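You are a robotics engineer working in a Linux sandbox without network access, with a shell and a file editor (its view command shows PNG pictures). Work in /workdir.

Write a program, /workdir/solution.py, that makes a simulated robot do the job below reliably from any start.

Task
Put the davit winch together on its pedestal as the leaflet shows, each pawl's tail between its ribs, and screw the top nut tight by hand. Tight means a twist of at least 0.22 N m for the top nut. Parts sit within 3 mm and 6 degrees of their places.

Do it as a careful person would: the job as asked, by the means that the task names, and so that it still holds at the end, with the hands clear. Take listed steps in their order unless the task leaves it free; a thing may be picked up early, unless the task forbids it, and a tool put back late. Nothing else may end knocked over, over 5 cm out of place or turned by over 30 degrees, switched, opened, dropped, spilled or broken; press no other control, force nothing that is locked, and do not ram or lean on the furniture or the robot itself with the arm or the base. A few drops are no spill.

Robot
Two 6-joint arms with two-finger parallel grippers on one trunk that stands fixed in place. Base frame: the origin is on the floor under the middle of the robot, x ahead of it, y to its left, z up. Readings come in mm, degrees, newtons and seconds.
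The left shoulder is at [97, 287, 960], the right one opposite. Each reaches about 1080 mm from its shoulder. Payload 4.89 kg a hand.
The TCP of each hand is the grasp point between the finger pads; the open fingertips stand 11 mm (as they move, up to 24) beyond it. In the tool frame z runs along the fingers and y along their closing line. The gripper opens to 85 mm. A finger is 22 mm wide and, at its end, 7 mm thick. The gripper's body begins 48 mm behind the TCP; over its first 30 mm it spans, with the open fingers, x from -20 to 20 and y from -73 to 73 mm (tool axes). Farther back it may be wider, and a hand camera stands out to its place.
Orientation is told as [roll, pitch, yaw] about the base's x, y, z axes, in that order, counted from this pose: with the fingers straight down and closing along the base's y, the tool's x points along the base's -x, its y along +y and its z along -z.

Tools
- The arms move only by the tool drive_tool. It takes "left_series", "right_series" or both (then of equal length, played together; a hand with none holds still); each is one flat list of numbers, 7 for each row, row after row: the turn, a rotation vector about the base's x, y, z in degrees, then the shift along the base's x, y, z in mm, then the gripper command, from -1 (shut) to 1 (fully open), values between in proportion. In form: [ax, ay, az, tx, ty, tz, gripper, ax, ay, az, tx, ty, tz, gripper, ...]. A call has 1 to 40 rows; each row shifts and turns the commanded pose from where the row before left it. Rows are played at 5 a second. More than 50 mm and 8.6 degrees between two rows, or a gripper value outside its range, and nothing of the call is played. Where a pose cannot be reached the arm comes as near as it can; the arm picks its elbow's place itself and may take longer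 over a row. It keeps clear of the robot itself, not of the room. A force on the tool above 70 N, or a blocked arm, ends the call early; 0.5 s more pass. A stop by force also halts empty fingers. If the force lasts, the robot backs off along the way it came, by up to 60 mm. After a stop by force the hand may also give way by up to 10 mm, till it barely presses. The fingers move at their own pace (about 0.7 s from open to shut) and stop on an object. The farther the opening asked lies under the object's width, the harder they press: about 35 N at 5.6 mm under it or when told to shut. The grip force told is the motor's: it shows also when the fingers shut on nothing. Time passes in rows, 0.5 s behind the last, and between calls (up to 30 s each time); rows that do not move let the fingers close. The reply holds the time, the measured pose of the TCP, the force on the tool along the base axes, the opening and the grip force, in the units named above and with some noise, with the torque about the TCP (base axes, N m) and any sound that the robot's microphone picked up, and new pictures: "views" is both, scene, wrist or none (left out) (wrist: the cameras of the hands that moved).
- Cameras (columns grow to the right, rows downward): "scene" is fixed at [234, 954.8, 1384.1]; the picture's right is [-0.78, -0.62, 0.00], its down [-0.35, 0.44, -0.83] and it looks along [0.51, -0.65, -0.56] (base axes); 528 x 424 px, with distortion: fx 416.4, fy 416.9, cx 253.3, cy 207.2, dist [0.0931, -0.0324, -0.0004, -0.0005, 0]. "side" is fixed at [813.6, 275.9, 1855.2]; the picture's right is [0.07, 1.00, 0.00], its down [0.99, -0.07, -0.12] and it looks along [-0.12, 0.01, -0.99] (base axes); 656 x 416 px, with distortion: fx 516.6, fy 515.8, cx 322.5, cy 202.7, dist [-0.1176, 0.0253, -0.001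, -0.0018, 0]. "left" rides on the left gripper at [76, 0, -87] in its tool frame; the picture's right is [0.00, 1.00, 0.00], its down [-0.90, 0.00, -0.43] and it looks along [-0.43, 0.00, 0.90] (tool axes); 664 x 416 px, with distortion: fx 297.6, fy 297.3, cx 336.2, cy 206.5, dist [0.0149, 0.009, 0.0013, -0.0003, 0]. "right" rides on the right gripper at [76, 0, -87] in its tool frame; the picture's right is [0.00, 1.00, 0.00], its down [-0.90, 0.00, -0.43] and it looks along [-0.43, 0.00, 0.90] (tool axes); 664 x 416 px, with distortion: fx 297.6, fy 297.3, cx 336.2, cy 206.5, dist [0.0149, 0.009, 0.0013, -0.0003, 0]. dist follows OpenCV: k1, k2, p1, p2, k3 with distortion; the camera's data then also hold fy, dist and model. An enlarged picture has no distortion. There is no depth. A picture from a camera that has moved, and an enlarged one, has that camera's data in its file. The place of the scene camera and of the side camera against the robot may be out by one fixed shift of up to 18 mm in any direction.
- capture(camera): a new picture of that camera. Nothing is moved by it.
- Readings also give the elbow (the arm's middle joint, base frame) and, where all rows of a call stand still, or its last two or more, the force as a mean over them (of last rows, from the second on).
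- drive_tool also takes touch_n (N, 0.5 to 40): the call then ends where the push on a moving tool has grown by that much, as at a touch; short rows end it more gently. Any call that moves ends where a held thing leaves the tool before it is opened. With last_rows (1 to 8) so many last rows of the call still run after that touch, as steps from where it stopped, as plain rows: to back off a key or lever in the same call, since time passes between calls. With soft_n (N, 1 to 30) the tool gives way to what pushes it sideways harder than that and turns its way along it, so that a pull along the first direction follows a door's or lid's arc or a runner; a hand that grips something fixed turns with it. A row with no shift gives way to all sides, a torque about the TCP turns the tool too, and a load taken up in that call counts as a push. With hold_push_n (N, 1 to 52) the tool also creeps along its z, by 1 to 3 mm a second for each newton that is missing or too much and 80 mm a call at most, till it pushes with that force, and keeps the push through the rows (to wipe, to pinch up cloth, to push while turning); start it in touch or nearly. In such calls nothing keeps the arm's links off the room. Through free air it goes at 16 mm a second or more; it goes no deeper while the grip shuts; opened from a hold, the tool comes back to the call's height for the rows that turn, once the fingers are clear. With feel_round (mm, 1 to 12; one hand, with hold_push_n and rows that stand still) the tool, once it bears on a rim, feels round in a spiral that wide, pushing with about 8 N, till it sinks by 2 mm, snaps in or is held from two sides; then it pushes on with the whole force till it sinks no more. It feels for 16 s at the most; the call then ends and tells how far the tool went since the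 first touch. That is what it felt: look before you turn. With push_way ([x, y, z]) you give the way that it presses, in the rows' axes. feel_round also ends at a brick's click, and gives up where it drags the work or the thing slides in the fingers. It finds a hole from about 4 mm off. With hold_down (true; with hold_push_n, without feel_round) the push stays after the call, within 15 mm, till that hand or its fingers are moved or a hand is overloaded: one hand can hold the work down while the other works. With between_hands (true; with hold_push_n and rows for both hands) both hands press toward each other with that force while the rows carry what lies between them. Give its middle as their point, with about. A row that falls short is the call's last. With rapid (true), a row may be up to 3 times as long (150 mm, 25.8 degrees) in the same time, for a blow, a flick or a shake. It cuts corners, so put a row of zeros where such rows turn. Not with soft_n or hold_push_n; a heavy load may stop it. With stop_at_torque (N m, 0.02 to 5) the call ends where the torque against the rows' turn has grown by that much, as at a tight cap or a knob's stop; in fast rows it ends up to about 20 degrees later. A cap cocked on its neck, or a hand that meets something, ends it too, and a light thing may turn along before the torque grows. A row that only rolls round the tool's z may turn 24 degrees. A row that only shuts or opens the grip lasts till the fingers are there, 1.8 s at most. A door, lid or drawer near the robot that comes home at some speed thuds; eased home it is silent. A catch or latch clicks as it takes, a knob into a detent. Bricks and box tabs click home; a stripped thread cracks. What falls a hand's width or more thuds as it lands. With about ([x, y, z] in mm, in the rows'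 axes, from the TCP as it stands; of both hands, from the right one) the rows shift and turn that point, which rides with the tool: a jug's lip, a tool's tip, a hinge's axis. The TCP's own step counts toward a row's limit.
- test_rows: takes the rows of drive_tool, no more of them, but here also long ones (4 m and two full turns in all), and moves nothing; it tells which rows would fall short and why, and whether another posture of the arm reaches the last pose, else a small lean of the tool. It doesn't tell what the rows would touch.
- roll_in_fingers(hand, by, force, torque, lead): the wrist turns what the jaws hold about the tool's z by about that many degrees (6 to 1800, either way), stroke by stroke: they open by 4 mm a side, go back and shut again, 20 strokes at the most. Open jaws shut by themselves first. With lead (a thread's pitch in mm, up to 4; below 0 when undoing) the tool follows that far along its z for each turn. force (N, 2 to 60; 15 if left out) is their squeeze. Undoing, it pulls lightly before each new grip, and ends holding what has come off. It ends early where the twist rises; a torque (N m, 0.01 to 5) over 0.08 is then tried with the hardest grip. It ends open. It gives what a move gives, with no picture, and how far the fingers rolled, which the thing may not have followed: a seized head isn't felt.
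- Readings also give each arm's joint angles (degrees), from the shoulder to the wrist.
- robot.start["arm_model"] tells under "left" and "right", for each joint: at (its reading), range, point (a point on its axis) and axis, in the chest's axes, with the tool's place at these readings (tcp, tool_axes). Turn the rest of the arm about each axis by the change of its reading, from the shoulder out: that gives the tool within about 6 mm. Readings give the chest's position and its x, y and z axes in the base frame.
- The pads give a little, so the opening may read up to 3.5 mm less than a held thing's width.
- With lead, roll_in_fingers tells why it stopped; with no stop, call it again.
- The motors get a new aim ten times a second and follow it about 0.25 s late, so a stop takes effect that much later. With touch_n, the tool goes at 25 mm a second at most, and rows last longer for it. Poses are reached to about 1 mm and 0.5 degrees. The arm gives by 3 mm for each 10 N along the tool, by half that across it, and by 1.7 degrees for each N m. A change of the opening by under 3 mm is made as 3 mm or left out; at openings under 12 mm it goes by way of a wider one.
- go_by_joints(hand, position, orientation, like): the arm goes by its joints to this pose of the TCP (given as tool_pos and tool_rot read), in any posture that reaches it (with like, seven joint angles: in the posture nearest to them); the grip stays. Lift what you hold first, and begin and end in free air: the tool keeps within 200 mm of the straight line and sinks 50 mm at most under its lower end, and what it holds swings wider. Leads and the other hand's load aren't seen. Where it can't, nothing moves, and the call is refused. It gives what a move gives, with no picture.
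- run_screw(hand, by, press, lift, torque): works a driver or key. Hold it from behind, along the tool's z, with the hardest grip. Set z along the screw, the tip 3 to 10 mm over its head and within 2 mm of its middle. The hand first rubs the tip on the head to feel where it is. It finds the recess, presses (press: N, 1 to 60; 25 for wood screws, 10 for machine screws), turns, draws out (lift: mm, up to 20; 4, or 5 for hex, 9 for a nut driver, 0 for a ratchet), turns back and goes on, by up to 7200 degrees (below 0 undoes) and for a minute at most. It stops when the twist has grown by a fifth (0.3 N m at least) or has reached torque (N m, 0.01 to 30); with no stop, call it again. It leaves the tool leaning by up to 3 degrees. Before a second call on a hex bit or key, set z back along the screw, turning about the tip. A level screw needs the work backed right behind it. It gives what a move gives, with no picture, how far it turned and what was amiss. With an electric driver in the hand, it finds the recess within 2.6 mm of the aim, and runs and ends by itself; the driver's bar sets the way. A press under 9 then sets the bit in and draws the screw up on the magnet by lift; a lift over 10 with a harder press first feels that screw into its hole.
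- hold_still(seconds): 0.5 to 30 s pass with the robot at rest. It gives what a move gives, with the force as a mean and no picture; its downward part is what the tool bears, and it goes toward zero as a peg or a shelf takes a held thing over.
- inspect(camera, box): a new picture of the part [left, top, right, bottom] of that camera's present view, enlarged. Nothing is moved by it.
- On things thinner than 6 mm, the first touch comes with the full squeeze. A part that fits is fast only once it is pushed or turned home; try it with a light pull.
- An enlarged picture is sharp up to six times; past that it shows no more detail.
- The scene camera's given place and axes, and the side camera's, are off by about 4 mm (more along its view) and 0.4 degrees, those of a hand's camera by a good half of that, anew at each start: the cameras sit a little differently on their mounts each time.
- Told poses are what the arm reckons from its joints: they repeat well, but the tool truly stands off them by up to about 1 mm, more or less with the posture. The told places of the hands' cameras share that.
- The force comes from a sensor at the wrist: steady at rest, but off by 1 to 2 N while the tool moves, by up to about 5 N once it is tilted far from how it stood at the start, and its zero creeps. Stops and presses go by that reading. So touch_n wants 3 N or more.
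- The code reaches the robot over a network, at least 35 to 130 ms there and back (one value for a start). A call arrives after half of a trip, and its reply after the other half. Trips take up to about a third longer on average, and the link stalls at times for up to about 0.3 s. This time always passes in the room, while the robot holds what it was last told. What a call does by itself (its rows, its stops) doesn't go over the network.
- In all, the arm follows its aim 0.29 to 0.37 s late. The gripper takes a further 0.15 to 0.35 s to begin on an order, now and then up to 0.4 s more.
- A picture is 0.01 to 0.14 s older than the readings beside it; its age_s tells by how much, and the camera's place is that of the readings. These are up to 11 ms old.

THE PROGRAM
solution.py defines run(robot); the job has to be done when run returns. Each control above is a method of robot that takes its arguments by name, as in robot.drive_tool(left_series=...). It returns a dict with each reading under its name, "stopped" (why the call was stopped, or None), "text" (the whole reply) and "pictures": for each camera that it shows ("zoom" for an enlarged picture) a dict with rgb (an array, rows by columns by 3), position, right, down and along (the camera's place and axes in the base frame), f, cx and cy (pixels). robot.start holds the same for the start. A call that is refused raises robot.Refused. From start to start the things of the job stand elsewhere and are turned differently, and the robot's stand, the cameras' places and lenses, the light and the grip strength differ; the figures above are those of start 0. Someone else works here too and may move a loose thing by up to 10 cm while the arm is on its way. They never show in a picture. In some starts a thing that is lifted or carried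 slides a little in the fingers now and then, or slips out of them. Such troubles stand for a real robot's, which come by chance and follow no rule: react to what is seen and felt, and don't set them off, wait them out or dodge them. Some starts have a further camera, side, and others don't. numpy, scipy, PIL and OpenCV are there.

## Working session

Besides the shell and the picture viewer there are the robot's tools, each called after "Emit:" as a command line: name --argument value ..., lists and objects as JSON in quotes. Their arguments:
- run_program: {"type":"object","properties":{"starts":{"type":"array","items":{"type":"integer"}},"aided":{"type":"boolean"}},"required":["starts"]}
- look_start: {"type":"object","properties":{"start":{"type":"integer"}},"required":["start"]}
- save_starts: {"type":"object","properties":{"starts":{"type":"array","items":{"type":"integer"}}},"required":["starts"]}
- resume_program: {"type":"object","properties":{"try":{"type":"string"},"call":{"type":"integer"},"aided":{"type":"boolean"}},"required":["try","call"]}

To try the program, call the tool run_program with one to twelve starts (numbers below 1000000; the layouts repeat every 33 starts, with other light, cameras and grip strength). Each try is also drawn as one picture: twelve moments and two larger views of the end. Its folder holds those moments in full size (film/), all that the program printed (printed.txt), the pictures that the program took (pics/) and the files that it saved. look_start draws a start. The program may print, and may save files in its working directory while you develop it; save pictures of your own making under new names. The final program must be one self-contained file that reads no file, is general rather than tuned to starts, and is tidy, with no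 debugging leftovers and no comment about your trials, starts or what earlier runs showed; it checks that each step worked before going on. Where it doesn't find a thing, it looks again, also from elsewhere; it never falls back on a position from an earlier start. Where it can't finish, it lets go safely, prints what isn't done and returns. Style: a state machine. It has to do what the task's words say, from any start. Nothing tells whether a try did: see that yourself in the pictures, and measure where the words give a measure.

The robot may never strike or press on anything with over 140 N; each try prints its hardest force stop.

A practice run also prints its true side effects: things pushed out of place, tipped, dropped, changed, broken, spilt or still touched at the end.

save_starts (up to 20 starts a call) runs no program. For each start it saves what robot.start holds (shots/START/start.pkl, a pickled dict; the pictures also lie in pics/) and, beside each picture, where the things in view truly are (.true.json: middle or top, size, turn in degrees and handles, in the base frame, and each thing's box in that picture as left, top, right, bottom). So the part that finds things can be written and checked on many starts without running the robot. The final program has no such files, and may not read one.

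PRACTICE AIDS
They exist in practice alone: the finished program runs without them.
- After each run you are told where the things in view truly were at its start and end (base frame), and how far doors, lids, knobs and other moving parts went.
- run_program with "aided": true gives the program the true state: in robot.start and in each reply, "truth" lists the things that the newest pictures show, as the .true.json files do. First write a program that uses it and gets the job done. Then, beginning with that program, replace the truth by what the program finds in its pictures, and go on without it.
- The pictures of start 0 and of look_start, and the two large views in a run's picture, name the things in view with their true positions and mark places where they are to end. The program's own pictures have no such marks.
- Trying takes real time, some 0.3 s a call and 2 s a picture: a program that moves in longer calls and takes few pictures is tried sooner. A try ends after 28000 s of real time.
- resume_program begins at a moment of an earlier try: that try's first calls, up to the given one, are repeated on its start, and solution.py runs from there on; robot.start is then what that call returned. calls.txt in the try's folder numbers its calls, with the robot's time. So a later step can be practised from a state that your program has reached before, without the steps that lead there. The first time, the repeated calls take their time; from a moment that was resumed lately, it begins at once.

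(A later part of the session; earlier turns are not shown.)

```bash
cd /workdir; cat > tools/truths2.py <<'E'
import json,glob,pickle,sys
import numpy as np
short={'bearing spacer':'sp','gear bush':'bu','lower jaw':'lj','roller bearing':'rb','stripper ring':'sr','thrust washer':'tw','upper jaw':'uj','winch drum':'dr','winch gear':'ge','winch pawl':'pw','winch pedestal':'PED'}
for s in range(int(sys.argv[1]),int(sys.argv[2])):
    things={}
    for f in glob.glob(f'shots/{s}/pics/*.true.json'):
        for t in json.load(open(f))['things']:
            things[(t['name'],tuple(t['centre']))]=t
    d=pickle.load(open(f'shots/{s}/start.pkl','rb'))
    ped=[t for t in things.values() if t['name']=='winch pedestal'][0]
    out=[]
    for k in sorted(things):
        t=things[k]
        if t is ped: continue
        c=np.array(t['centre'])-np.array(ped['centre'][:2]+[ped['foot_top_z'][0]])
        out.append('%s(%d,%d,%d%s)'%(short.get(t['name'],t['name']),*c,(' t%d'%t['tilt'] if t['tilt'] else '')))
    print(s,'side' in d['pictures'],ped['centre'],ped['yaw'],' '.join(out))
E
python3 tools/truths2.py 0 33
```

```text
0 True [761.0, 248.0, 794.0] -90.0 sp(-36,-275,17) bu(-101,-193,17) bu(-101,-143,17) lj(94,182,20) rb(34,-223,19) rb(34,-148,19) sr(-99,202,15 t7) tw(112,-228,18) tw(112,-148,18) uj(-26,330,19 t9) dr(165,362,52 t6) ge(-41,-208,15) ge(-41,-143,15) pw(-101,-325,15) pw(-101,-255,15)
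1 True [748.0, 137.0, 794.0] -92.0 sp(-23,-264,17) bu(-88,-182,17) bu(-88,-132,17) lj(107,193,20) rb(47,-212,19) rb(47,-137,19) sr(-109,215,14 t17) tw(125,-217,18) tw(125,-137,18) uj(-74,336,18 t8) dr(162,352,54 t8) ge(-28,-197,15) ge(-28,-132,15) pw(-88,-314,15) pw(-88,-244,15)
2 True [795.0, 203.0, 794.0] -82.0 sp(-20,-280,17) bu(-85,-148,17) bu(-79,-119,17) lj(110,177,20) rb(50,-228,19) rb(50,-153,19) sr(-116,219,11 t17) tw(128,-233,18) tw(128,-153,18) uj(-41,341,19) dr(138,353,54 t9) ge(-119,-205,14 t36) ge(-25,-148,15) pw(-103,-321,15) pw(-85,-260,15)
3 True [800.0, 51.0, 794.0] -95.0 sp(-75,-278,17) bu(-156,-176,17) bu(-140,-146,17) lj(55,179,20) rb(-122,-427,10) rb(-5,-151,19) sr(-130,197,15 t7) tw(73,-231,18) tw(73,-151,18) uj(-105,332,19) dr(42,316,55) ge(-80,-211,15) ge(-80,-146,15) pw(-156,-241,15) pw(-140,-328,15)
4 True [809.0, -7.0, 794.0] -92.0 sp(-33,-273,17) bu(-101,-143,17) bu(-100,-193,17) lj(96,187,20) rb(-42,-420,10) rb(34,-144,19) sr(-125,199,13 t17) tw(112,-142,18) tw(114,-222,18) uj(-64,340,19) dr(136,357,54 t8) ge(-41,-141,15) ge(-39,-206,15) pw(-98,-255,15) pw(-96,-325,15)
5 True [778.0, -143.0, 794.0] -87.0 sp(-53,-284,17) bu(-119,-124,17) bu(-118,-202,17) lj(73,205,20) rb(17,-232,19) rb(17,-157,19) sr(-156,125,8 t10) tw(95,-237,18) tw(95,-157,18) uj(-78,275,19) dr(81,356,55) ge(-58,-217,15) ge(-58,-152,15) pw(-118,-334,15) pw(-118,-264,15)
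6 True [774.0, -51.0, 794.0] -96.0 sp(-49,-276,17) bu(-114,-144,17) bu(-99,-115,17) lj(81,181,20) rb(21,-224,19) rb(21,-149,19) sr(-135,185,14 t17) tw(99,-229,18) tw(99,-149,18) uj(-79,334,19) dr(100,366,54 t9) ge(-54,-209,15) ge(-54,-144,15) pw(-114,-326,15) pw(-114,-256,15)
7 True [838.0, -88.0, 794.0] -97.0 sp(-63,-289,17) bu(-149,-209,17) bu(-128,-157,17) lj(67,168,20) rb(-28,-440,10) rb(7,-162,19) sr(-166,112,8 t10) tw(85,-242,18) tw(85,-162,18) uj(-105,275,19) dr(88,298,55) ge(-166,-151,12 t25) ge(-68,-222,15) pw(-141,-284,15) pw(-128,-339,15)
8 True [778.0, -57.0, 794.0] -89.0 sp(-53,-270,17) bu(-118,-188,17) bu(-118,-138,17) lj(93,260,17 t5) rb(17,-218,19) rb(17,-143,19) sr(-84,249,15 t7) tw(95,-223,18) tw(95,-143,18) uj(-83,340,19) dr(124,399,52 t6) ge(-58,-203,15) ge(-58,-138,15) pw(-118,-320,15) pw(-118,-250,15)
9 True [834.0, 123.0, 794.0] -87.0 sp(-59,-300,17) bu(-124,-218,17) bu(-124,-168,17) lj(71,157,20) rb(11,-248,19) rb(11,-173,19) sr(-161,100,8 t10) tw(89,-253,18) tw(89,-173,18) uj(-89,310,19) dr(65,301,55) ge(-64,-233,15) ge(-64,-168,15) pw(-124,-350,15) pw(-124,-280,15)
10 True [843.0, 159.0, 794.0] -82.0 sp(-18,-286,17) bu(-83,-204,17) bu(-83,-154,17) lj(112,171,20) rb(52,-234,19) rb(52,-159,19) sr(-112,145,11) tw(130,-239,18) tw(130,-159,18) uj(-42,353,19) dr(117,343,55) ge(-23,-219,15) ge(-23,-154,15) pw(-83,-336,15) pw(-83,-266,15)
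11 True [804.0, -100.0, 794.0] -94.0 sp(-29,-277,17) bu(-116,-205,17) bu(-115,-158,17) lj(101,180,20) rb(41,-225,19) rb(41,-150,19) sr(-97,244,15 t7) tw(119,-230,18) tw(119,-150,18) uj(-59,333,19) dr(104,361,55) ge(-34,-210,15) ge(-34,-145,15) pw(-114,-321,15) pw(-94,-257,15)
12 True [851.0, 95.0, 794.0] -85.0 sp(-76,-272,17) bu(-151,-120,17) bu(-141,-190,17) lj(54,185,20) rb(-6,-220,19) rb(-6,-145,19) sr(-121,230,18) tw(72,-225,18) tw(72,-145,18) uj(-106,338,19) dr(59,306,55) ge(-182,-306,12 t21) ge(-81,-205,15) pw(-141,-322,15) pw(-141,-252,15)
13 True [788.0, 11.0, 794.0] -93.0 sp(-13,-288,17) bu(-78,-206,17) bu(-78,-156,17) lj(145,204,17 t6) rb(57,-236,19) rb(57,-161,19) sr(-78,183,15 t7) tw(135,-241,18) tw(135,-161,18) uj(-3,344,16 t7) dr(157,333,55 t9) ge(-37,-120,13 t30) ge(-18,-221,15) pw(-78,-338,15) pw(-78,-268,15)
14 True [754.0, 150.0, 794.0] -90.0 sp(-29,-277,17) bu(-116,-194,17) bu(-94,-145,17) lj(101,180,20) rb(41,-225,19) rb(41,-150,19) sr(-74,225,18) tw(119,-230,18) tw(119,-150,18) uj(-59,333,19) dr(88,317,55) ge(-133,-133,12 t24) ge(-34,-210,15) pw(-94,-327,15) pw(-94,-257,15)
15 True [763.0, 65.0, 794.0] -96.0 sp(-38,-292,17) bu(-124,-167,17) bu(-122,-216,17) lj(92,165,20) rb(32,-240,19) rb(32,-165,19) sr(-112,171,15 t7) tw(110,-245,18) tw(110,-165,18) uj(-79,325,19) dr(109,355,54 t8) ge(-132,-122,12 t24) ge(-43,-160,15) pw(-121,-353,15) pw(-103,-272,15)
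16 True [779.0, 55.0, 794.0] -91.0 sp(-54,-282,17) bu(-119,-200,17) bu(-119,-150,17) lj(115,184,19 t19) rb(16,-230,19) rb(16,-155,19) sr(-140,184,14 t17) tw(94,-235,18) tw(94,-155,18) uj(-84,328,19) dr(117,353,53 t7) ge(-69,-115,13 t31) ge(-59,-215,15) pw(-119,-332,15) pw(-119,-262,15)
17 True [818.0, 17.0, 794.0] -93.0 sp(-43,-294,17) bu(-108,-212,17) bu(-108,-162,17) lj(87,163,20) rb(27,-242,19) rb(27,-167,19) sr(-109,181,15 t7) tw(105,-247,18) tw(105,-167,18) uj(-42,309,19) dr(125,329,54 t9) ge(-48,-227,15) ge(-48,-162,15) pw(-108,-344,15) pw(-108,-274,15)
18 True [834.0, 111.0, 794.0] -83.0 sp(-59,-288,17) bu(-124,-206,17) bu(-124,-156,17) lj(71,169,20) rb(11,-236,19) rb(11,-161,19) sr(-147,206,14 t17) tw(89,-241,18) tw(89,-161,18) uj(-84,345,19) dr(114,353,53 t7) ge(-160,-136,13 t28) ge(-64,-221,15) pw(-144,-261,15) pw(-124,-338,15)
19 True [783.0, -43.0, 794.0] -94.0 sp(-58,-284,17) bu(-123,-202,17) bu(-123,-152,17) lj(72,173,20) rb(-85,-430,10) rb(12,-157,19) sr(-132,178,15 t7) tw(90,-237,18) tw(90,-157,18) uj(-66,355,16 t9) dr(120,324,55) ge(-82,-116,13 t28) ge(-63,-217,15) pw(-123,-334,15) pw(-123,-264,15)
20 True [642.0, -421.0, 794.0] -137.0 sp(-219,-181,17) bu(-207,-77,17) bu(-175,-16,17) lj(196,50,20) rb(-133,-194,19) rb(-80,-141,19) sr(171,155,11) tw(-81,-253,18) tw(-24,-196,18) uj(191,271,19) dr(369,136,52 t6) ge(-175,-130,15) ge(-129,-84,15) pw(-300,-171,15) pw(-251,-121,15)
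21 True [732.0, -44.0, 794.0] -84.0 sp(-7,-283,17) bu(-85,-124,17) bu(-72,-201,17) lj(123,174,20) rb(63,-231,19) rb(63,-156,19) sr(-52,219,18) tw(141,-236,18) tw(141,-156,18) uj(-57,349,17 t8) dr(139,327,55) ge(-113,-196,12 t21) ge(-12,-216,15) pw(-84,-241,15) pw(-72,-333,15)
22 True [611.0, -481.0, 794.0] -133.0 sp(-223,-157,17) bu(-197,-17,17) bu(-184,12,17) lj(192,75,20) rb(-137,-169,19) rb(-84,-116,19) sr(86,250,18) tw(-85,-228,18) tw(-29,-171,18) uj(187,296,19) dr(298,191,55) ge(-179,-106,15) ge(-133,-60,15) pw(-305,-146,15) pw(-255,-97,15)
23 True [795.0, 95.0, 794.0] -84.0 sp(-20,-272,17) bu(-110,-121,17) bu(-85,-190,17) lj(110,185,20) rb(50,-220,19) rb(50,-145,19) sr(-89,202,15 t7) tw(128,-225,18) tw(128,-145,18) uj(-74,339,18 t8) dr(164,338,55) ge(-25,-205,15) ge(-25,-140,15) pw(-85,-322,15) pw(-85,-252,15)
24 True [808.0, -5.0, 794.0] -96.0 sp(-31,-271,17) bu(-103,-116,17) bu(-98,-191,17) lj(97,185,20) rb(36,-143,19) rb(38,-218,19) sr(-134,189,10 t15) tw(114,-141,18) tw(116,-221,18) uj(-63,338,19) dr(153,363,53 t7) ge(-39,-140,15) ge(-38,-205,15) pw(-97,-253,15) pw(-95,-323,15)
25 True [819.0, -73.0, 794.0] -91.0 sp(-44,-304,17) bu(-129,-222,17) bu(-105,-143,17) lj(86,153,20) rb(26,-252,19) rb(26,-177,19) sr(-126,215,15 t7) tw(104,-257,18) tw(104,-177,18) uj(-99,334,16 t8) dr(153,346,52 t6) ge(-49,-237,15) ge(-49,-172,15) pw(-109,-354,15) pw(-109,-284,15)
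26 True [833.0, 161.0, 794.0] -88.0 sp(-58,-288,17) bu(-123,-206,17) bu(-123,-156,17) lj(72,169,20) rb(12,-236,19) rb(12,-161,19) sr(-144,173,14 t17) tw(90,-241,18) tw(90,-161,18) uj(-69,306,18 t8) dr(59,306,55) ge(-162,-130,12 t24) ge(-63,-156,15) pw(-142,-266,15) pw(-123,-338,15)
27 True [790.0, -86.0, 794.0] -83.0 sp(-15,-291,17) bu(-96,-222,17) bu(-80,-159,17) lj(115,166,20) rb(55,-239,19) rb(55,-164,19) sr(-104,182,13 t17) tw(133,-244,18) tw(133,-164,18) uj(-58,322,17 t7) dr(125,321,55) ge(-20,-224,15) ge(-20,-159,15) pw(-80,-341,15) pw(-80,-271,15)
28 True [733.0, 390.0, 794.0] -35.0 sp(152,-250,17) bu(13,-203,17) bu(47,-261,17) lj(-79,165,20) rb(112,-111,19) rb(165,-164,19) sr(-266,45,14 t17) tw(167,-56,18) tw(224,-112,18) uj(-220,198,12) dr(-119,300,54 t8) ge(55,-160,15) ge(101,-206,15) pw(92,-282,15) pw(142,-332,15)
29 True [777.0, -124.0, 794.0] -91.0 sp(-52,-303,17) bu(-117,-221,17) bu(-117,-171,17) lj(105,191,17 t6) rb(18,-251,19) rb(18,-176,19) sr(-126,178,15 t7) tw(96,-256,18) tw(96,-176,18) uj(-104,334,16 t8) dr(122,336,53 t7) ge(-153,-309,13 t28) ge(-47,-135,13 t29) pw(-117,-353,15) pw(-117,-283,15)
30 True [756.0, 69.0, 794.0] -97.0 sp(-31,-296,17) bu(-120,-182,17) bu(-96,-214,17) lj(99,161,20) rb(39,-244,19) rb(39,-169,19) sr(-113,203,15 t17) tw(117,-249,18) tw(117,-169,18) uj(-73,331,17 t7) dr(140,354,53 t7) ge(-36,-229,15) ge(-36,-164,15) pw(-96,-346,15) pw(-96,-276,15)
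31 True [797.0, 37.0, 794.0] -90.0 sp(-72,-264,17) bu(-137,-182,17) bu(-127,-103,17) lj(58,193,20) rb(-178,-310,16 t18) rb(-2,-212,19) sr(-174,158,9 t12) tw(76,-217,18) tw(76,-137,18) uj(-120,361,18 t7) dr(59,342,55) ge(-172,-106,13 t26) ge(-77,-132,15) pw(-137,-314,15) pw(-137,-244,15)
32 True [820.0, -36.0, 794.0] -85.0 sp(-45,-291,17) bu(-129,-152,17) bu(-110,-209,17) lj(109,189,17 t6) rb(24,-432,10) rb(25,-164,19) sr(-116,221,15 t7) tw(103,-244,18) tw(103,-164,18) uj(-75,319,19) dr(72,303,55) ge(-50,-224,15) ge(-50,-159,15) pw(-110,-341,15) pw(-110,-271,15)
```

```bash
cd /workdir; cat > tools/mont.py <<'E'
import sys,pickle,cv2,numpy as np
def start(s): return pickle.load(open(f'/workdir/shots/{s}/start.pkl','rb'))
def tile(ims,cols,w,h):
    rows=(len(ims)+cols-1)//cols
    out=np.zeros((rows*h,cols*w,3),np.uint8)
    for i,im in enumerate(ims):
        k=min(w/im.shape[1],h/im.shape[0])
        r=cv2.resize(im,None,fx=k,fy=k,interpolation=cv2.INTER_AREA if k<1 else cv2.INTER_CUBIC)[:h,:w]
        out[i//cols*h:i//cols*h+r.shape[0],i%cols*w:i%cols*w+r.shape[1]]=r
    return out
if __name__=='__main__':
    ims=[]
    for s in sys.argv[2:]:
        d=start(s)
        for c in ('scene','side','left','right'):
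            if c in d['pictures']: ims.append(d['pictures'][c]['rgb'][:,:,::-1].copy())
    cv2.imwrite(sys.argv[1],tile(ims,4,500,340))
E
mkdir -p v; python3 tools/mont.py v/m.png 1 2 3 20 28
```

```text
(no output)
```

View /workdir/v/m.png

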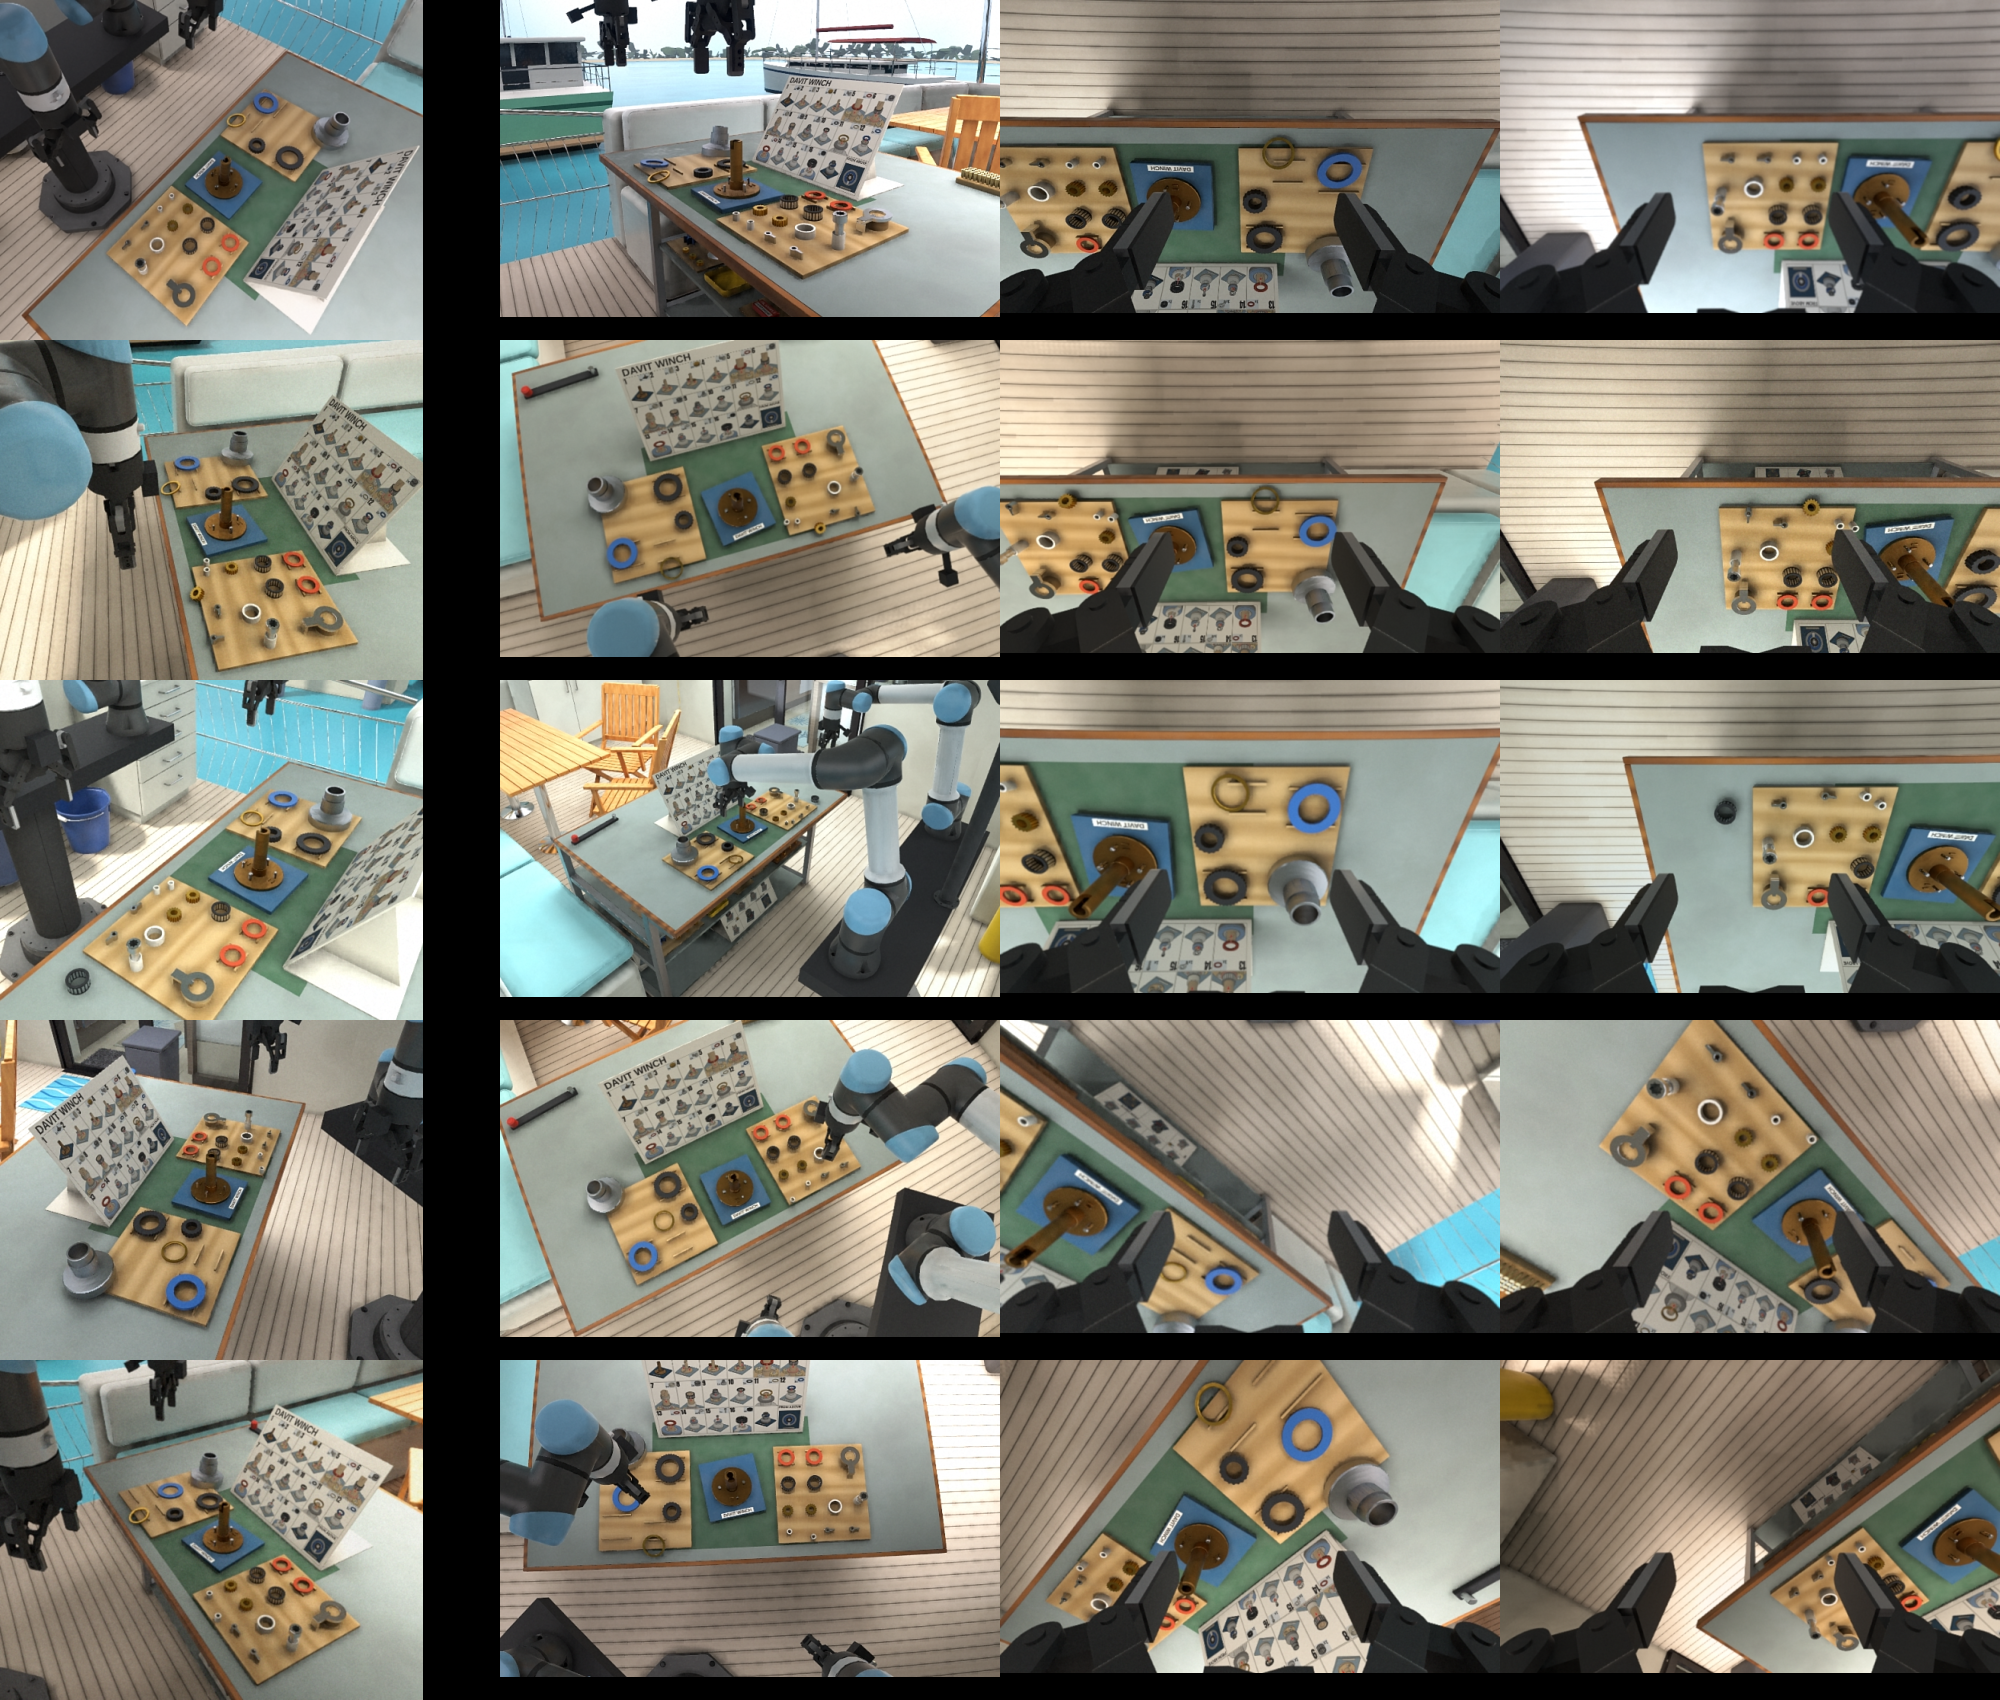

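```bash
cd /workdir; cat > tools/base.py <<'E'
import math, time, pickle
import numpy as np, cv2
from scipy.spatial.transform import Rotation as Rot
R0=np.diag([-1.,1.,-1.])
def rpy(r,p,y): return Rot.from_euler('xyz',[r,p,y],degrees=True).as_matrix()@R0
class Arm:
    def __init__(s,robot,name):
        s.r=robot; s.n=name; s.last=robot.start
        s.p=np.array(robot.start[name+'_tool_pos'],float); s.R=rpy(*robot.start[name+'_tool_rot']); s.g=1.0
    def meas(s):
        return np.array(s.last[s.n+'_tool_pos'],float), rpy(*s.last[s.n+'_tool_rot'])
    def go(s,p=None,R=None,g=None,step=45,astep=8,still=0,**kw):
        p=s.p if p is None else np.array(p,float); R=s.R if R is None else R
        if g is not None: s.g=g
        rv=Rot.from_matrix(R@s.R.T).as_rotvec(degrees=True); d=p-s.p
        n=max(1,int(math.ceil(max(np.linalg.norm(d)/step,np.linalg.norm(rv)/astep))))
        rows=[list(rv/n)+list(d/n)+[s.g]]*n+[[0]*6+[s.g]]*still
        for i in range(0,len(rows),40):
            s.last=s.r.drive_tool(**{s.n+'_series':[float(x) for r in rows[i:i+40] for x in r]},**kw)
            if s.last['stopped']: break
        s.p=p; s.R=R
        if s.last['stopped']:
            print('STOP',s.last['stopped']); s.p,s.R=s.meas()
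        return s.last
def save(name,pic):
    cv2.imwrite(name+'.png',pic['rgb'][:,:,::-1]); pickle.dump(pic,open(name+'.pkl','wb'))
E
cat tools/base.py - > solution.py <<'E'
def run(robot):
    L=Arm(robot,'left'); Rr=Arm(robot,'right')
    r=L.go([760,140,1000],rpy(0,-35,0))
    print(r['text'])
    pic=robot.capture(camera='left'); print(pic['text']); save('a0',pic['pictures']['left'])
    r=robot.inspect(camera='side',box=[350,90,540,260]); print(r['text'], {k:v for k,v in r['pictures']['zoom'].items() if k!='rgb'}, r['pictures']['zoom']['rgb'].shape); save('s0',r['pictures']['zoom'])
    L.go([760,140,1000],rpy(0,-35,0),g=1)
    for i,b in enumerate([[170,60,500,280]]):
        r=robot.inspect(camera='left',box=b); save('z%d'%i,r['pictures']['zoom']);print(r['text'], {k:v for k,v in r['pictures']['zoom'].items() if k!='rgb'}, r['pictures']['zoom']['rgb'].shape)
E
```

```text
(no output)
```

Emit:
run_program --starts '[1]' --aided true

```text
start 1: the program ran to its end; ended at 3 s after 5 calls; force stops 0; side effects: none; picture: runs/004_start1/film.png
truly, at the start (base frame, mm): winch pedestal middle [748.0, 137.0, 794.0], turned -92.0 degrees; gear bush middle [660.0, 5.0, 742.0], turned -90.0 degrees; winch gear middle [720.0, 5.0, 740.0], turned -90.0 degrees; winch pawl middle [660.0, -107.0, 740.0], turned -90.0 degrees; roller bearing middle [795.0, 0.0, 744.0], turned -90.0 degrees; thrust washer middle [873.0, 0.0, 743.0], turned -90.0 degrees; gear bush middle [660.0, -45.0, 742.0], turned -90.0 degrees; winch gear middle [720.0, -60.0, 740.0], turned -90.0 degrees; winch pawl middle [660.0, -177.0, 740.0], turned -90.0 degrees; roller bearing middle [795.0, -75.0, 744.0], turned -90.0 degrees; thrust washer middle [873.0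, -80.0, 743.0], turned -90.0 degrees; bearing spacer middle [725.0, -127.0, 742.0], turned -90.0 degrees; winch drum middle [910.0, 489.0, 779.0], turned -14.0 degrees; lower jaw middle [855.0, 330.0, 745.0], turned -90.0 degrees; stripper ring middle [639.0, 352.0, 739.0], turned -66.0 degrees; upper jaw middle [674.0, 473.0, 743.0], turned -121.0 degrees
truly, at the end (base frame, mm): winch pedestal middle [748.0, 137.0, 794.0], turned -92.0 degrees; gear bush middle [660.0, 5.0, 742.0], turned -90.0 degrees; winch gear middle [720.0, 5.0, 740.0], turned -90.0 degrees; winch pawl middle [660.0, -107.0, 740.0], turned -90.0 degrees; roller bearing middle [795.0, 0.0, 744.0], turned -90.0 degrees; thrust washer middle [873.0, 0.0, 743.0], turned -90.0 degrees; gear bush middle [660.0, -45.0, 742.0], turned -90.0 degrees; winch gear middle [720.0, -60.0, 740.0], turned -90.0 degrees; winch pawl middle [660.0, -177.0, 740.0], turned -90.0 degrees; roller bearing middle [795.0, -75.0, 744.0], turned -90.0 degrees; thrust washer middle [873.0, -80.0, 743.0], turned -90.0 degrees; bearing spacer middle [725.0, -127.0, 742.0], turned -90.0 degrees; winch drum middle [910.0, 489.0, 779.0], turned -14.0 degrees; lower jaw middle [855.0, 330.0, 745.0], turned -90.0 degrees; stripper ring middle [639.0, 352.0, 739.0], turned -66.0 degrees; upper jaw middle [674.0, 473.0, 743.0], turned -121.0 degrees
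t: 2.1
left_tool_pos: [759.5, 139.9, 1000.0]
left_tool_rot: [0.1, -34.8, 0.0]
left_wrist_force: [0.3, 0.8, -1.5]
left_moment: [-0.11, -0.08, -0.08]
left_gripper_width: 85.2
left_finger_force: 0.1
left_joint angles: [14.2, 26.7, 0.0, 93.4, 154.1, 98.2, 11.7]
left_elbow: [242.9, 366.1, 1340.2]
right_tool_pos: [545.0, -129.8, 1041.9]
right_tool_rot: [-0.1, 0.0, 0.0]
right_wrist_force: [0.1, -0.2, -0.5]
right_moment: [0.02, 0.01, 0.01]
right_gripper_width: 85.2
right_finger_force: 0.1
right_joint angles: [17.2, 9.3, 0.0, 94.8, 104.1, 90.1, 17.3]
right_elbow: [123.9, -393.0, 1379.1]
left joints allow a turn about the tool's z of: [180.0, -160.0]
chest position: [0.1, -0.2, 960.1]
chest axes: [[1.0, -0.0001, -0.0001], [0.0001, 1.0, 0.0001], [0.0001, -0.0001, 1.0]]
taken
2.39 times; it has an f, cx and cy of its own {'position': array([ 255.4, -616.1, 1067.5]), 'right': array([ 0.8246, -0.5658,  0.    ]), 'down': array([-0.1453, -0.2118, -0.9665]), 'along': array([ 0.5468,  0.7969, -0.2568]), 'f': 1234.9, 'cx': 27.3, 'cy': 277.2, 'age_s': 0.028} (418, 656, 3)
1.89 times; it has an f, cx and cy of its own {'position': array([ 649.1,  140.3, 1027.1]), 'right': array([4.e-04, 1.e+00, 4.e-04]), 'down': array([ 4.935e-01, -6.000e-04,  8.697e-01]), 'along': array([ 0.8697, -0.    , -0.4935]), 'f': 561.8, 'cx': 334.0, 'cy': 276.2, 'age_s': 0.022} (415, 664, 3)
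```

```bash
cd /workdir; ls -R runs/004_start1; cat runs/004_start1/calls.txt; ls
```

```text
runs/004_start1:
a0.pkl
a0.png
calls.txt
film
film.png
pics
printed.txt
s0.pkl
s0.png
solution.py
z0.pkl
z0.png

runs/004_start1/film:
00_0s.png
01_0s.png
02_0s.png
03_0s.png
04_0s.png
05_0s.png
06_3s.png
07_3s.png
08_3s.png
09_3s.png
10_3s.png
11_3s.png

runs/004_start1/pics:
000_left.json
000_left.png
000_right.json
000_right.png
000_scene.json
000_scene.png
000_side.json
000_side.png
002_left.json
002_left.png
003_zoom.json
003_zoom.png
005_zoom.json
005_zoom.png
1 2.1 s drive_tool
2 2.2 s capture
3 2.2 s inspect
4 3.1 s drive_tool
5 3.2 s inspect
pics
runs
shots
solution.py
start0
tools
v
```

View /workdir/runs/004_start1/film.png

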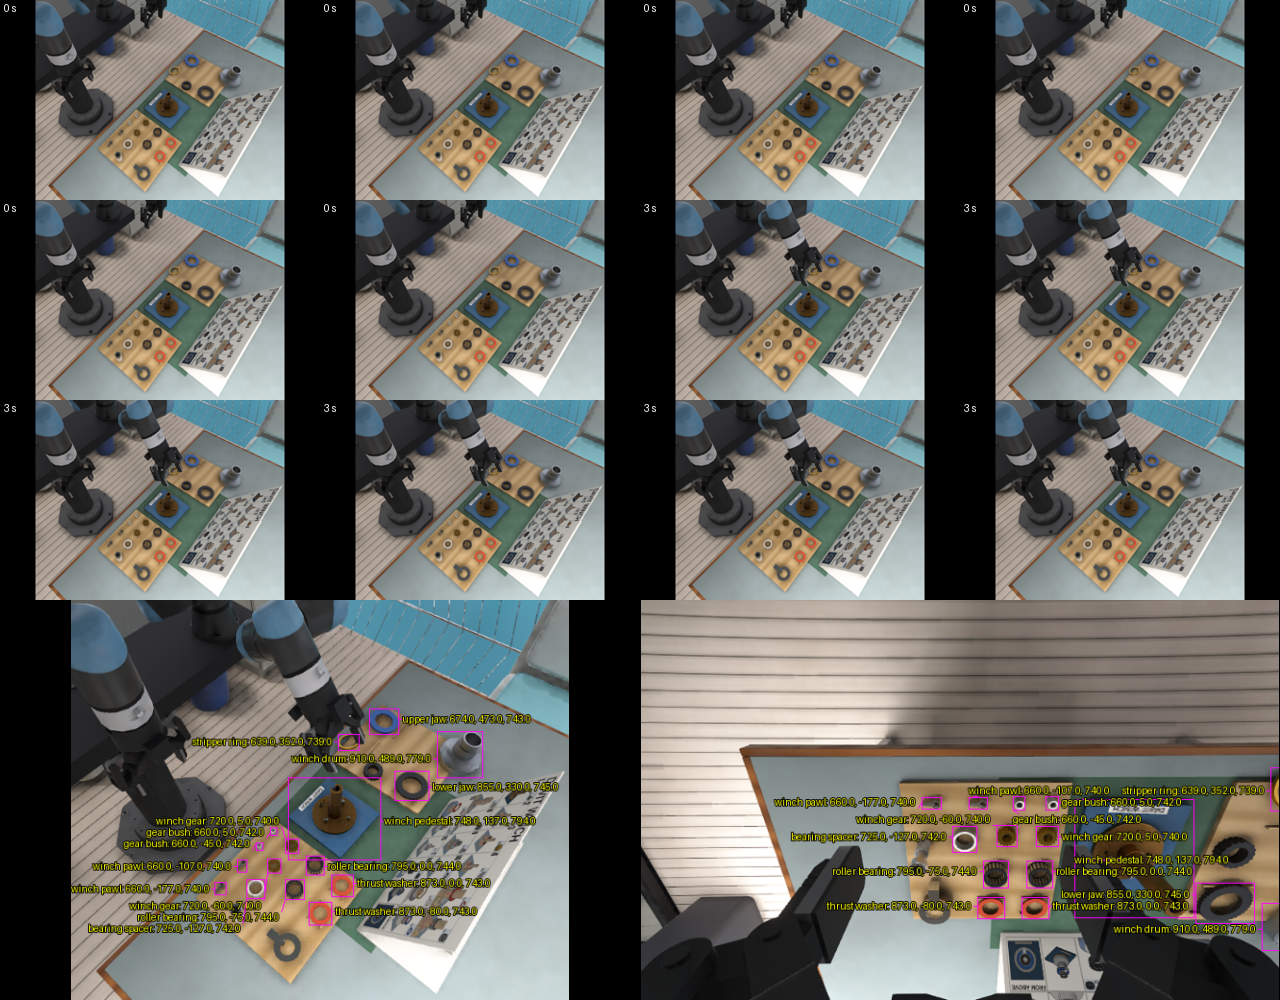

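View /workdir/runs/004_start1/a0.png

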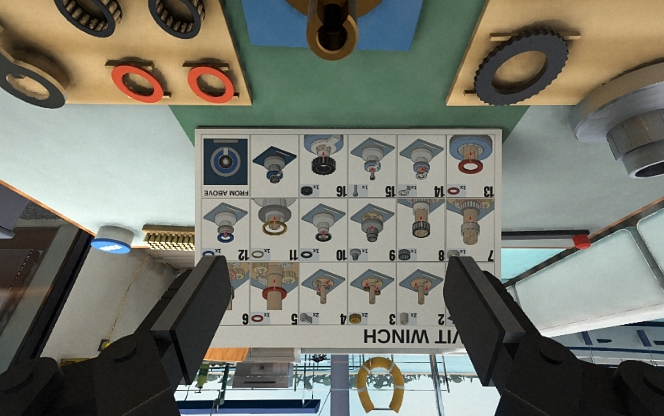

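View /workdir/runs/004_start1/s0.png

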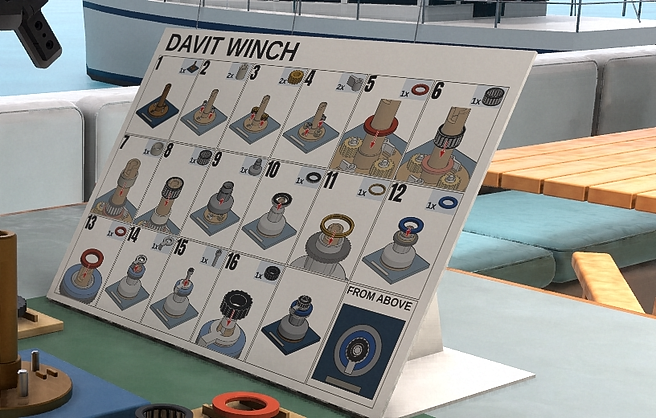

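```bash
cd /workdir; cat tools/base.py - > solution.py <<'E'
def run(robot):
    L=Arm(robot,'left'); Rr=Arm(robot,'right')
    r=L.go([800,140,1040],rpy(0,-45,0),still=2)
    pic=robot.capture(camera='left')['pictures']['left']; save('a0',pic)
    # leaflet corners by eye are found afterwards; take a grid of enlargements
    k=0
    for y in range(40,280,60):
        for x in range(150,520,100):
            r=robot.inspect(camera='left',box=[x,y,x+110,y+69]); save('z%02d'%k,r['pictures']['zoom']);k+=1
E
```

```text
(no output)
```

Emit:
run_program --starts '[1]'

```text
start 1: the program ran to its end; ended at 4 s after 18 calls; force stops 0; side effects: none; picture: runs/005_start1/film.png
truly, at the start (base frame, mm): winch pedestal middle [748.0, 137.0, 794.0], turned -92.0 degrees; gear bush middle [660.0, 5.0, 742.0], turned -90.0 degrees; winch gear middle [720.0, 5.0, 740.0], turned -90.0 degrees; winch pawl middle [660.0, -107.0, 740.0], turned -90.0 degrees; roller bearing middle [795.0, 0.0, 744.0], turned -90.0 degrees; thrust washer middle [873.0, 0.0, 743.0], turned -90.0 degrees; gear bush middle [660.0, -45.0, 742.0], turned -90.0 degrees; winch gear middle [720.0, -60.0, 740.0], turned -90.0 degrees; winch pawl middle [660.0, -177.0, 740.0], turned -90.0 degrees; roller bearing middle [795.0, -75.0, 744.0], turned -90.0 degrees; thrust washer middle [873.0, -80.0, 743.0], turned -90.0 degrees; bearing spacer middle [725.0, -127.0, 742.0], turned -90.0 degrees; winch drum middle [910.0, 489.0, 779.0], turned -14.0 degrees; lower jaw middle [855.0, 330.0, 745.0], turned -90.0 degrees; stripper ring middle [639.0, 352.0, 739.0], turned -66.0 degrees; upper jaw middle [674.0, 473.0, 743.0], turned -121.0 degrees
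truly, at the end (base frame, mm): winch pedestal middle [748.0, 137.0, 794.0], turned -92.0 degrees; gear bush middle [660.0, 5.0, 742.0], turned -90.0 degrees; winch gear middle [720.0, 5.0, 740.0], turned -90.0 degrees; winch pawl middle [660.0, -107.0, 740.0], turned -90.0 degrees; roller bearing middle [795.0, 0.0, 744.0], turned -90.0 degrees; thrust washer middle [873.0, 0.0, 743.0], turned -90.0 degrees; gear bush middle [660.0, -45.0, 742.0], turned -90.0 degrees; winch gear middle [720.0, -60.0, 740.0], turned -90.0 degrees; winch pawl middle [660.0, -177.0, 740.0], turned -90.0 degrees; roller bearing middle [795.0, -75.0, 744.0], turned -90.0 degrees; thrust washer middle [873.0, -80.0, 743.0], turned -90.0 degrees; bearing spacer middle [725.0, -127.0, 742.0], turned -90.0 degrees; winch drum middle [910.0, 489.0, 779.0], turned -14.0 degrees; lower jaw middle [855.0, 330.0, 745.0], turned -90.0 degrees; stripper ring middle [639.0, 352.0, 739.0], turned -66.0 degrees; upper jaw middle [674.0, 473.0, 743.0], turned -121.0 degrees
```

```bash
cd /workdir; cat > tools/leaf.py <<'E'
import pickle,glob,cv2,numpy as np
d='runs/005_start1/'
a=pickle.load(open(d+'a0.pkl','rb'))
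S=5.5
W,H=int(400*S),int(270*S)
out=np.zeros((H,W,3),np.uint8)
for f in sorted(glob.glob(d+'z*.pkl')):
    z=pickle.load(open(f,'rb'))
    k=a['f']*S/z['f']
    M=np.array([[k,0,(a['cx']-140)*S-k*z['cx']],[0,k,(a['cy']-30)*S-k*z['cy']]])
    w=cv2.warpAffine(z['rgb'],M,(W,H),flags=cv2.INTER_CUBIC); m=cv2.warpAffine(np.ones(z['rgb'].shape[:2],np.uint8),M,(W,H),flags=cv2.INTER_NEAREST)
    m=cv2.erode(m,np.ones((5,5)))
    out[m>0]=w[m>0]
out=out[::-1,::-1,::-1]
cv2.imwrite('v/leaf.png',out)
E
python3 tools/leaf.py
```

```text
(no output)
```

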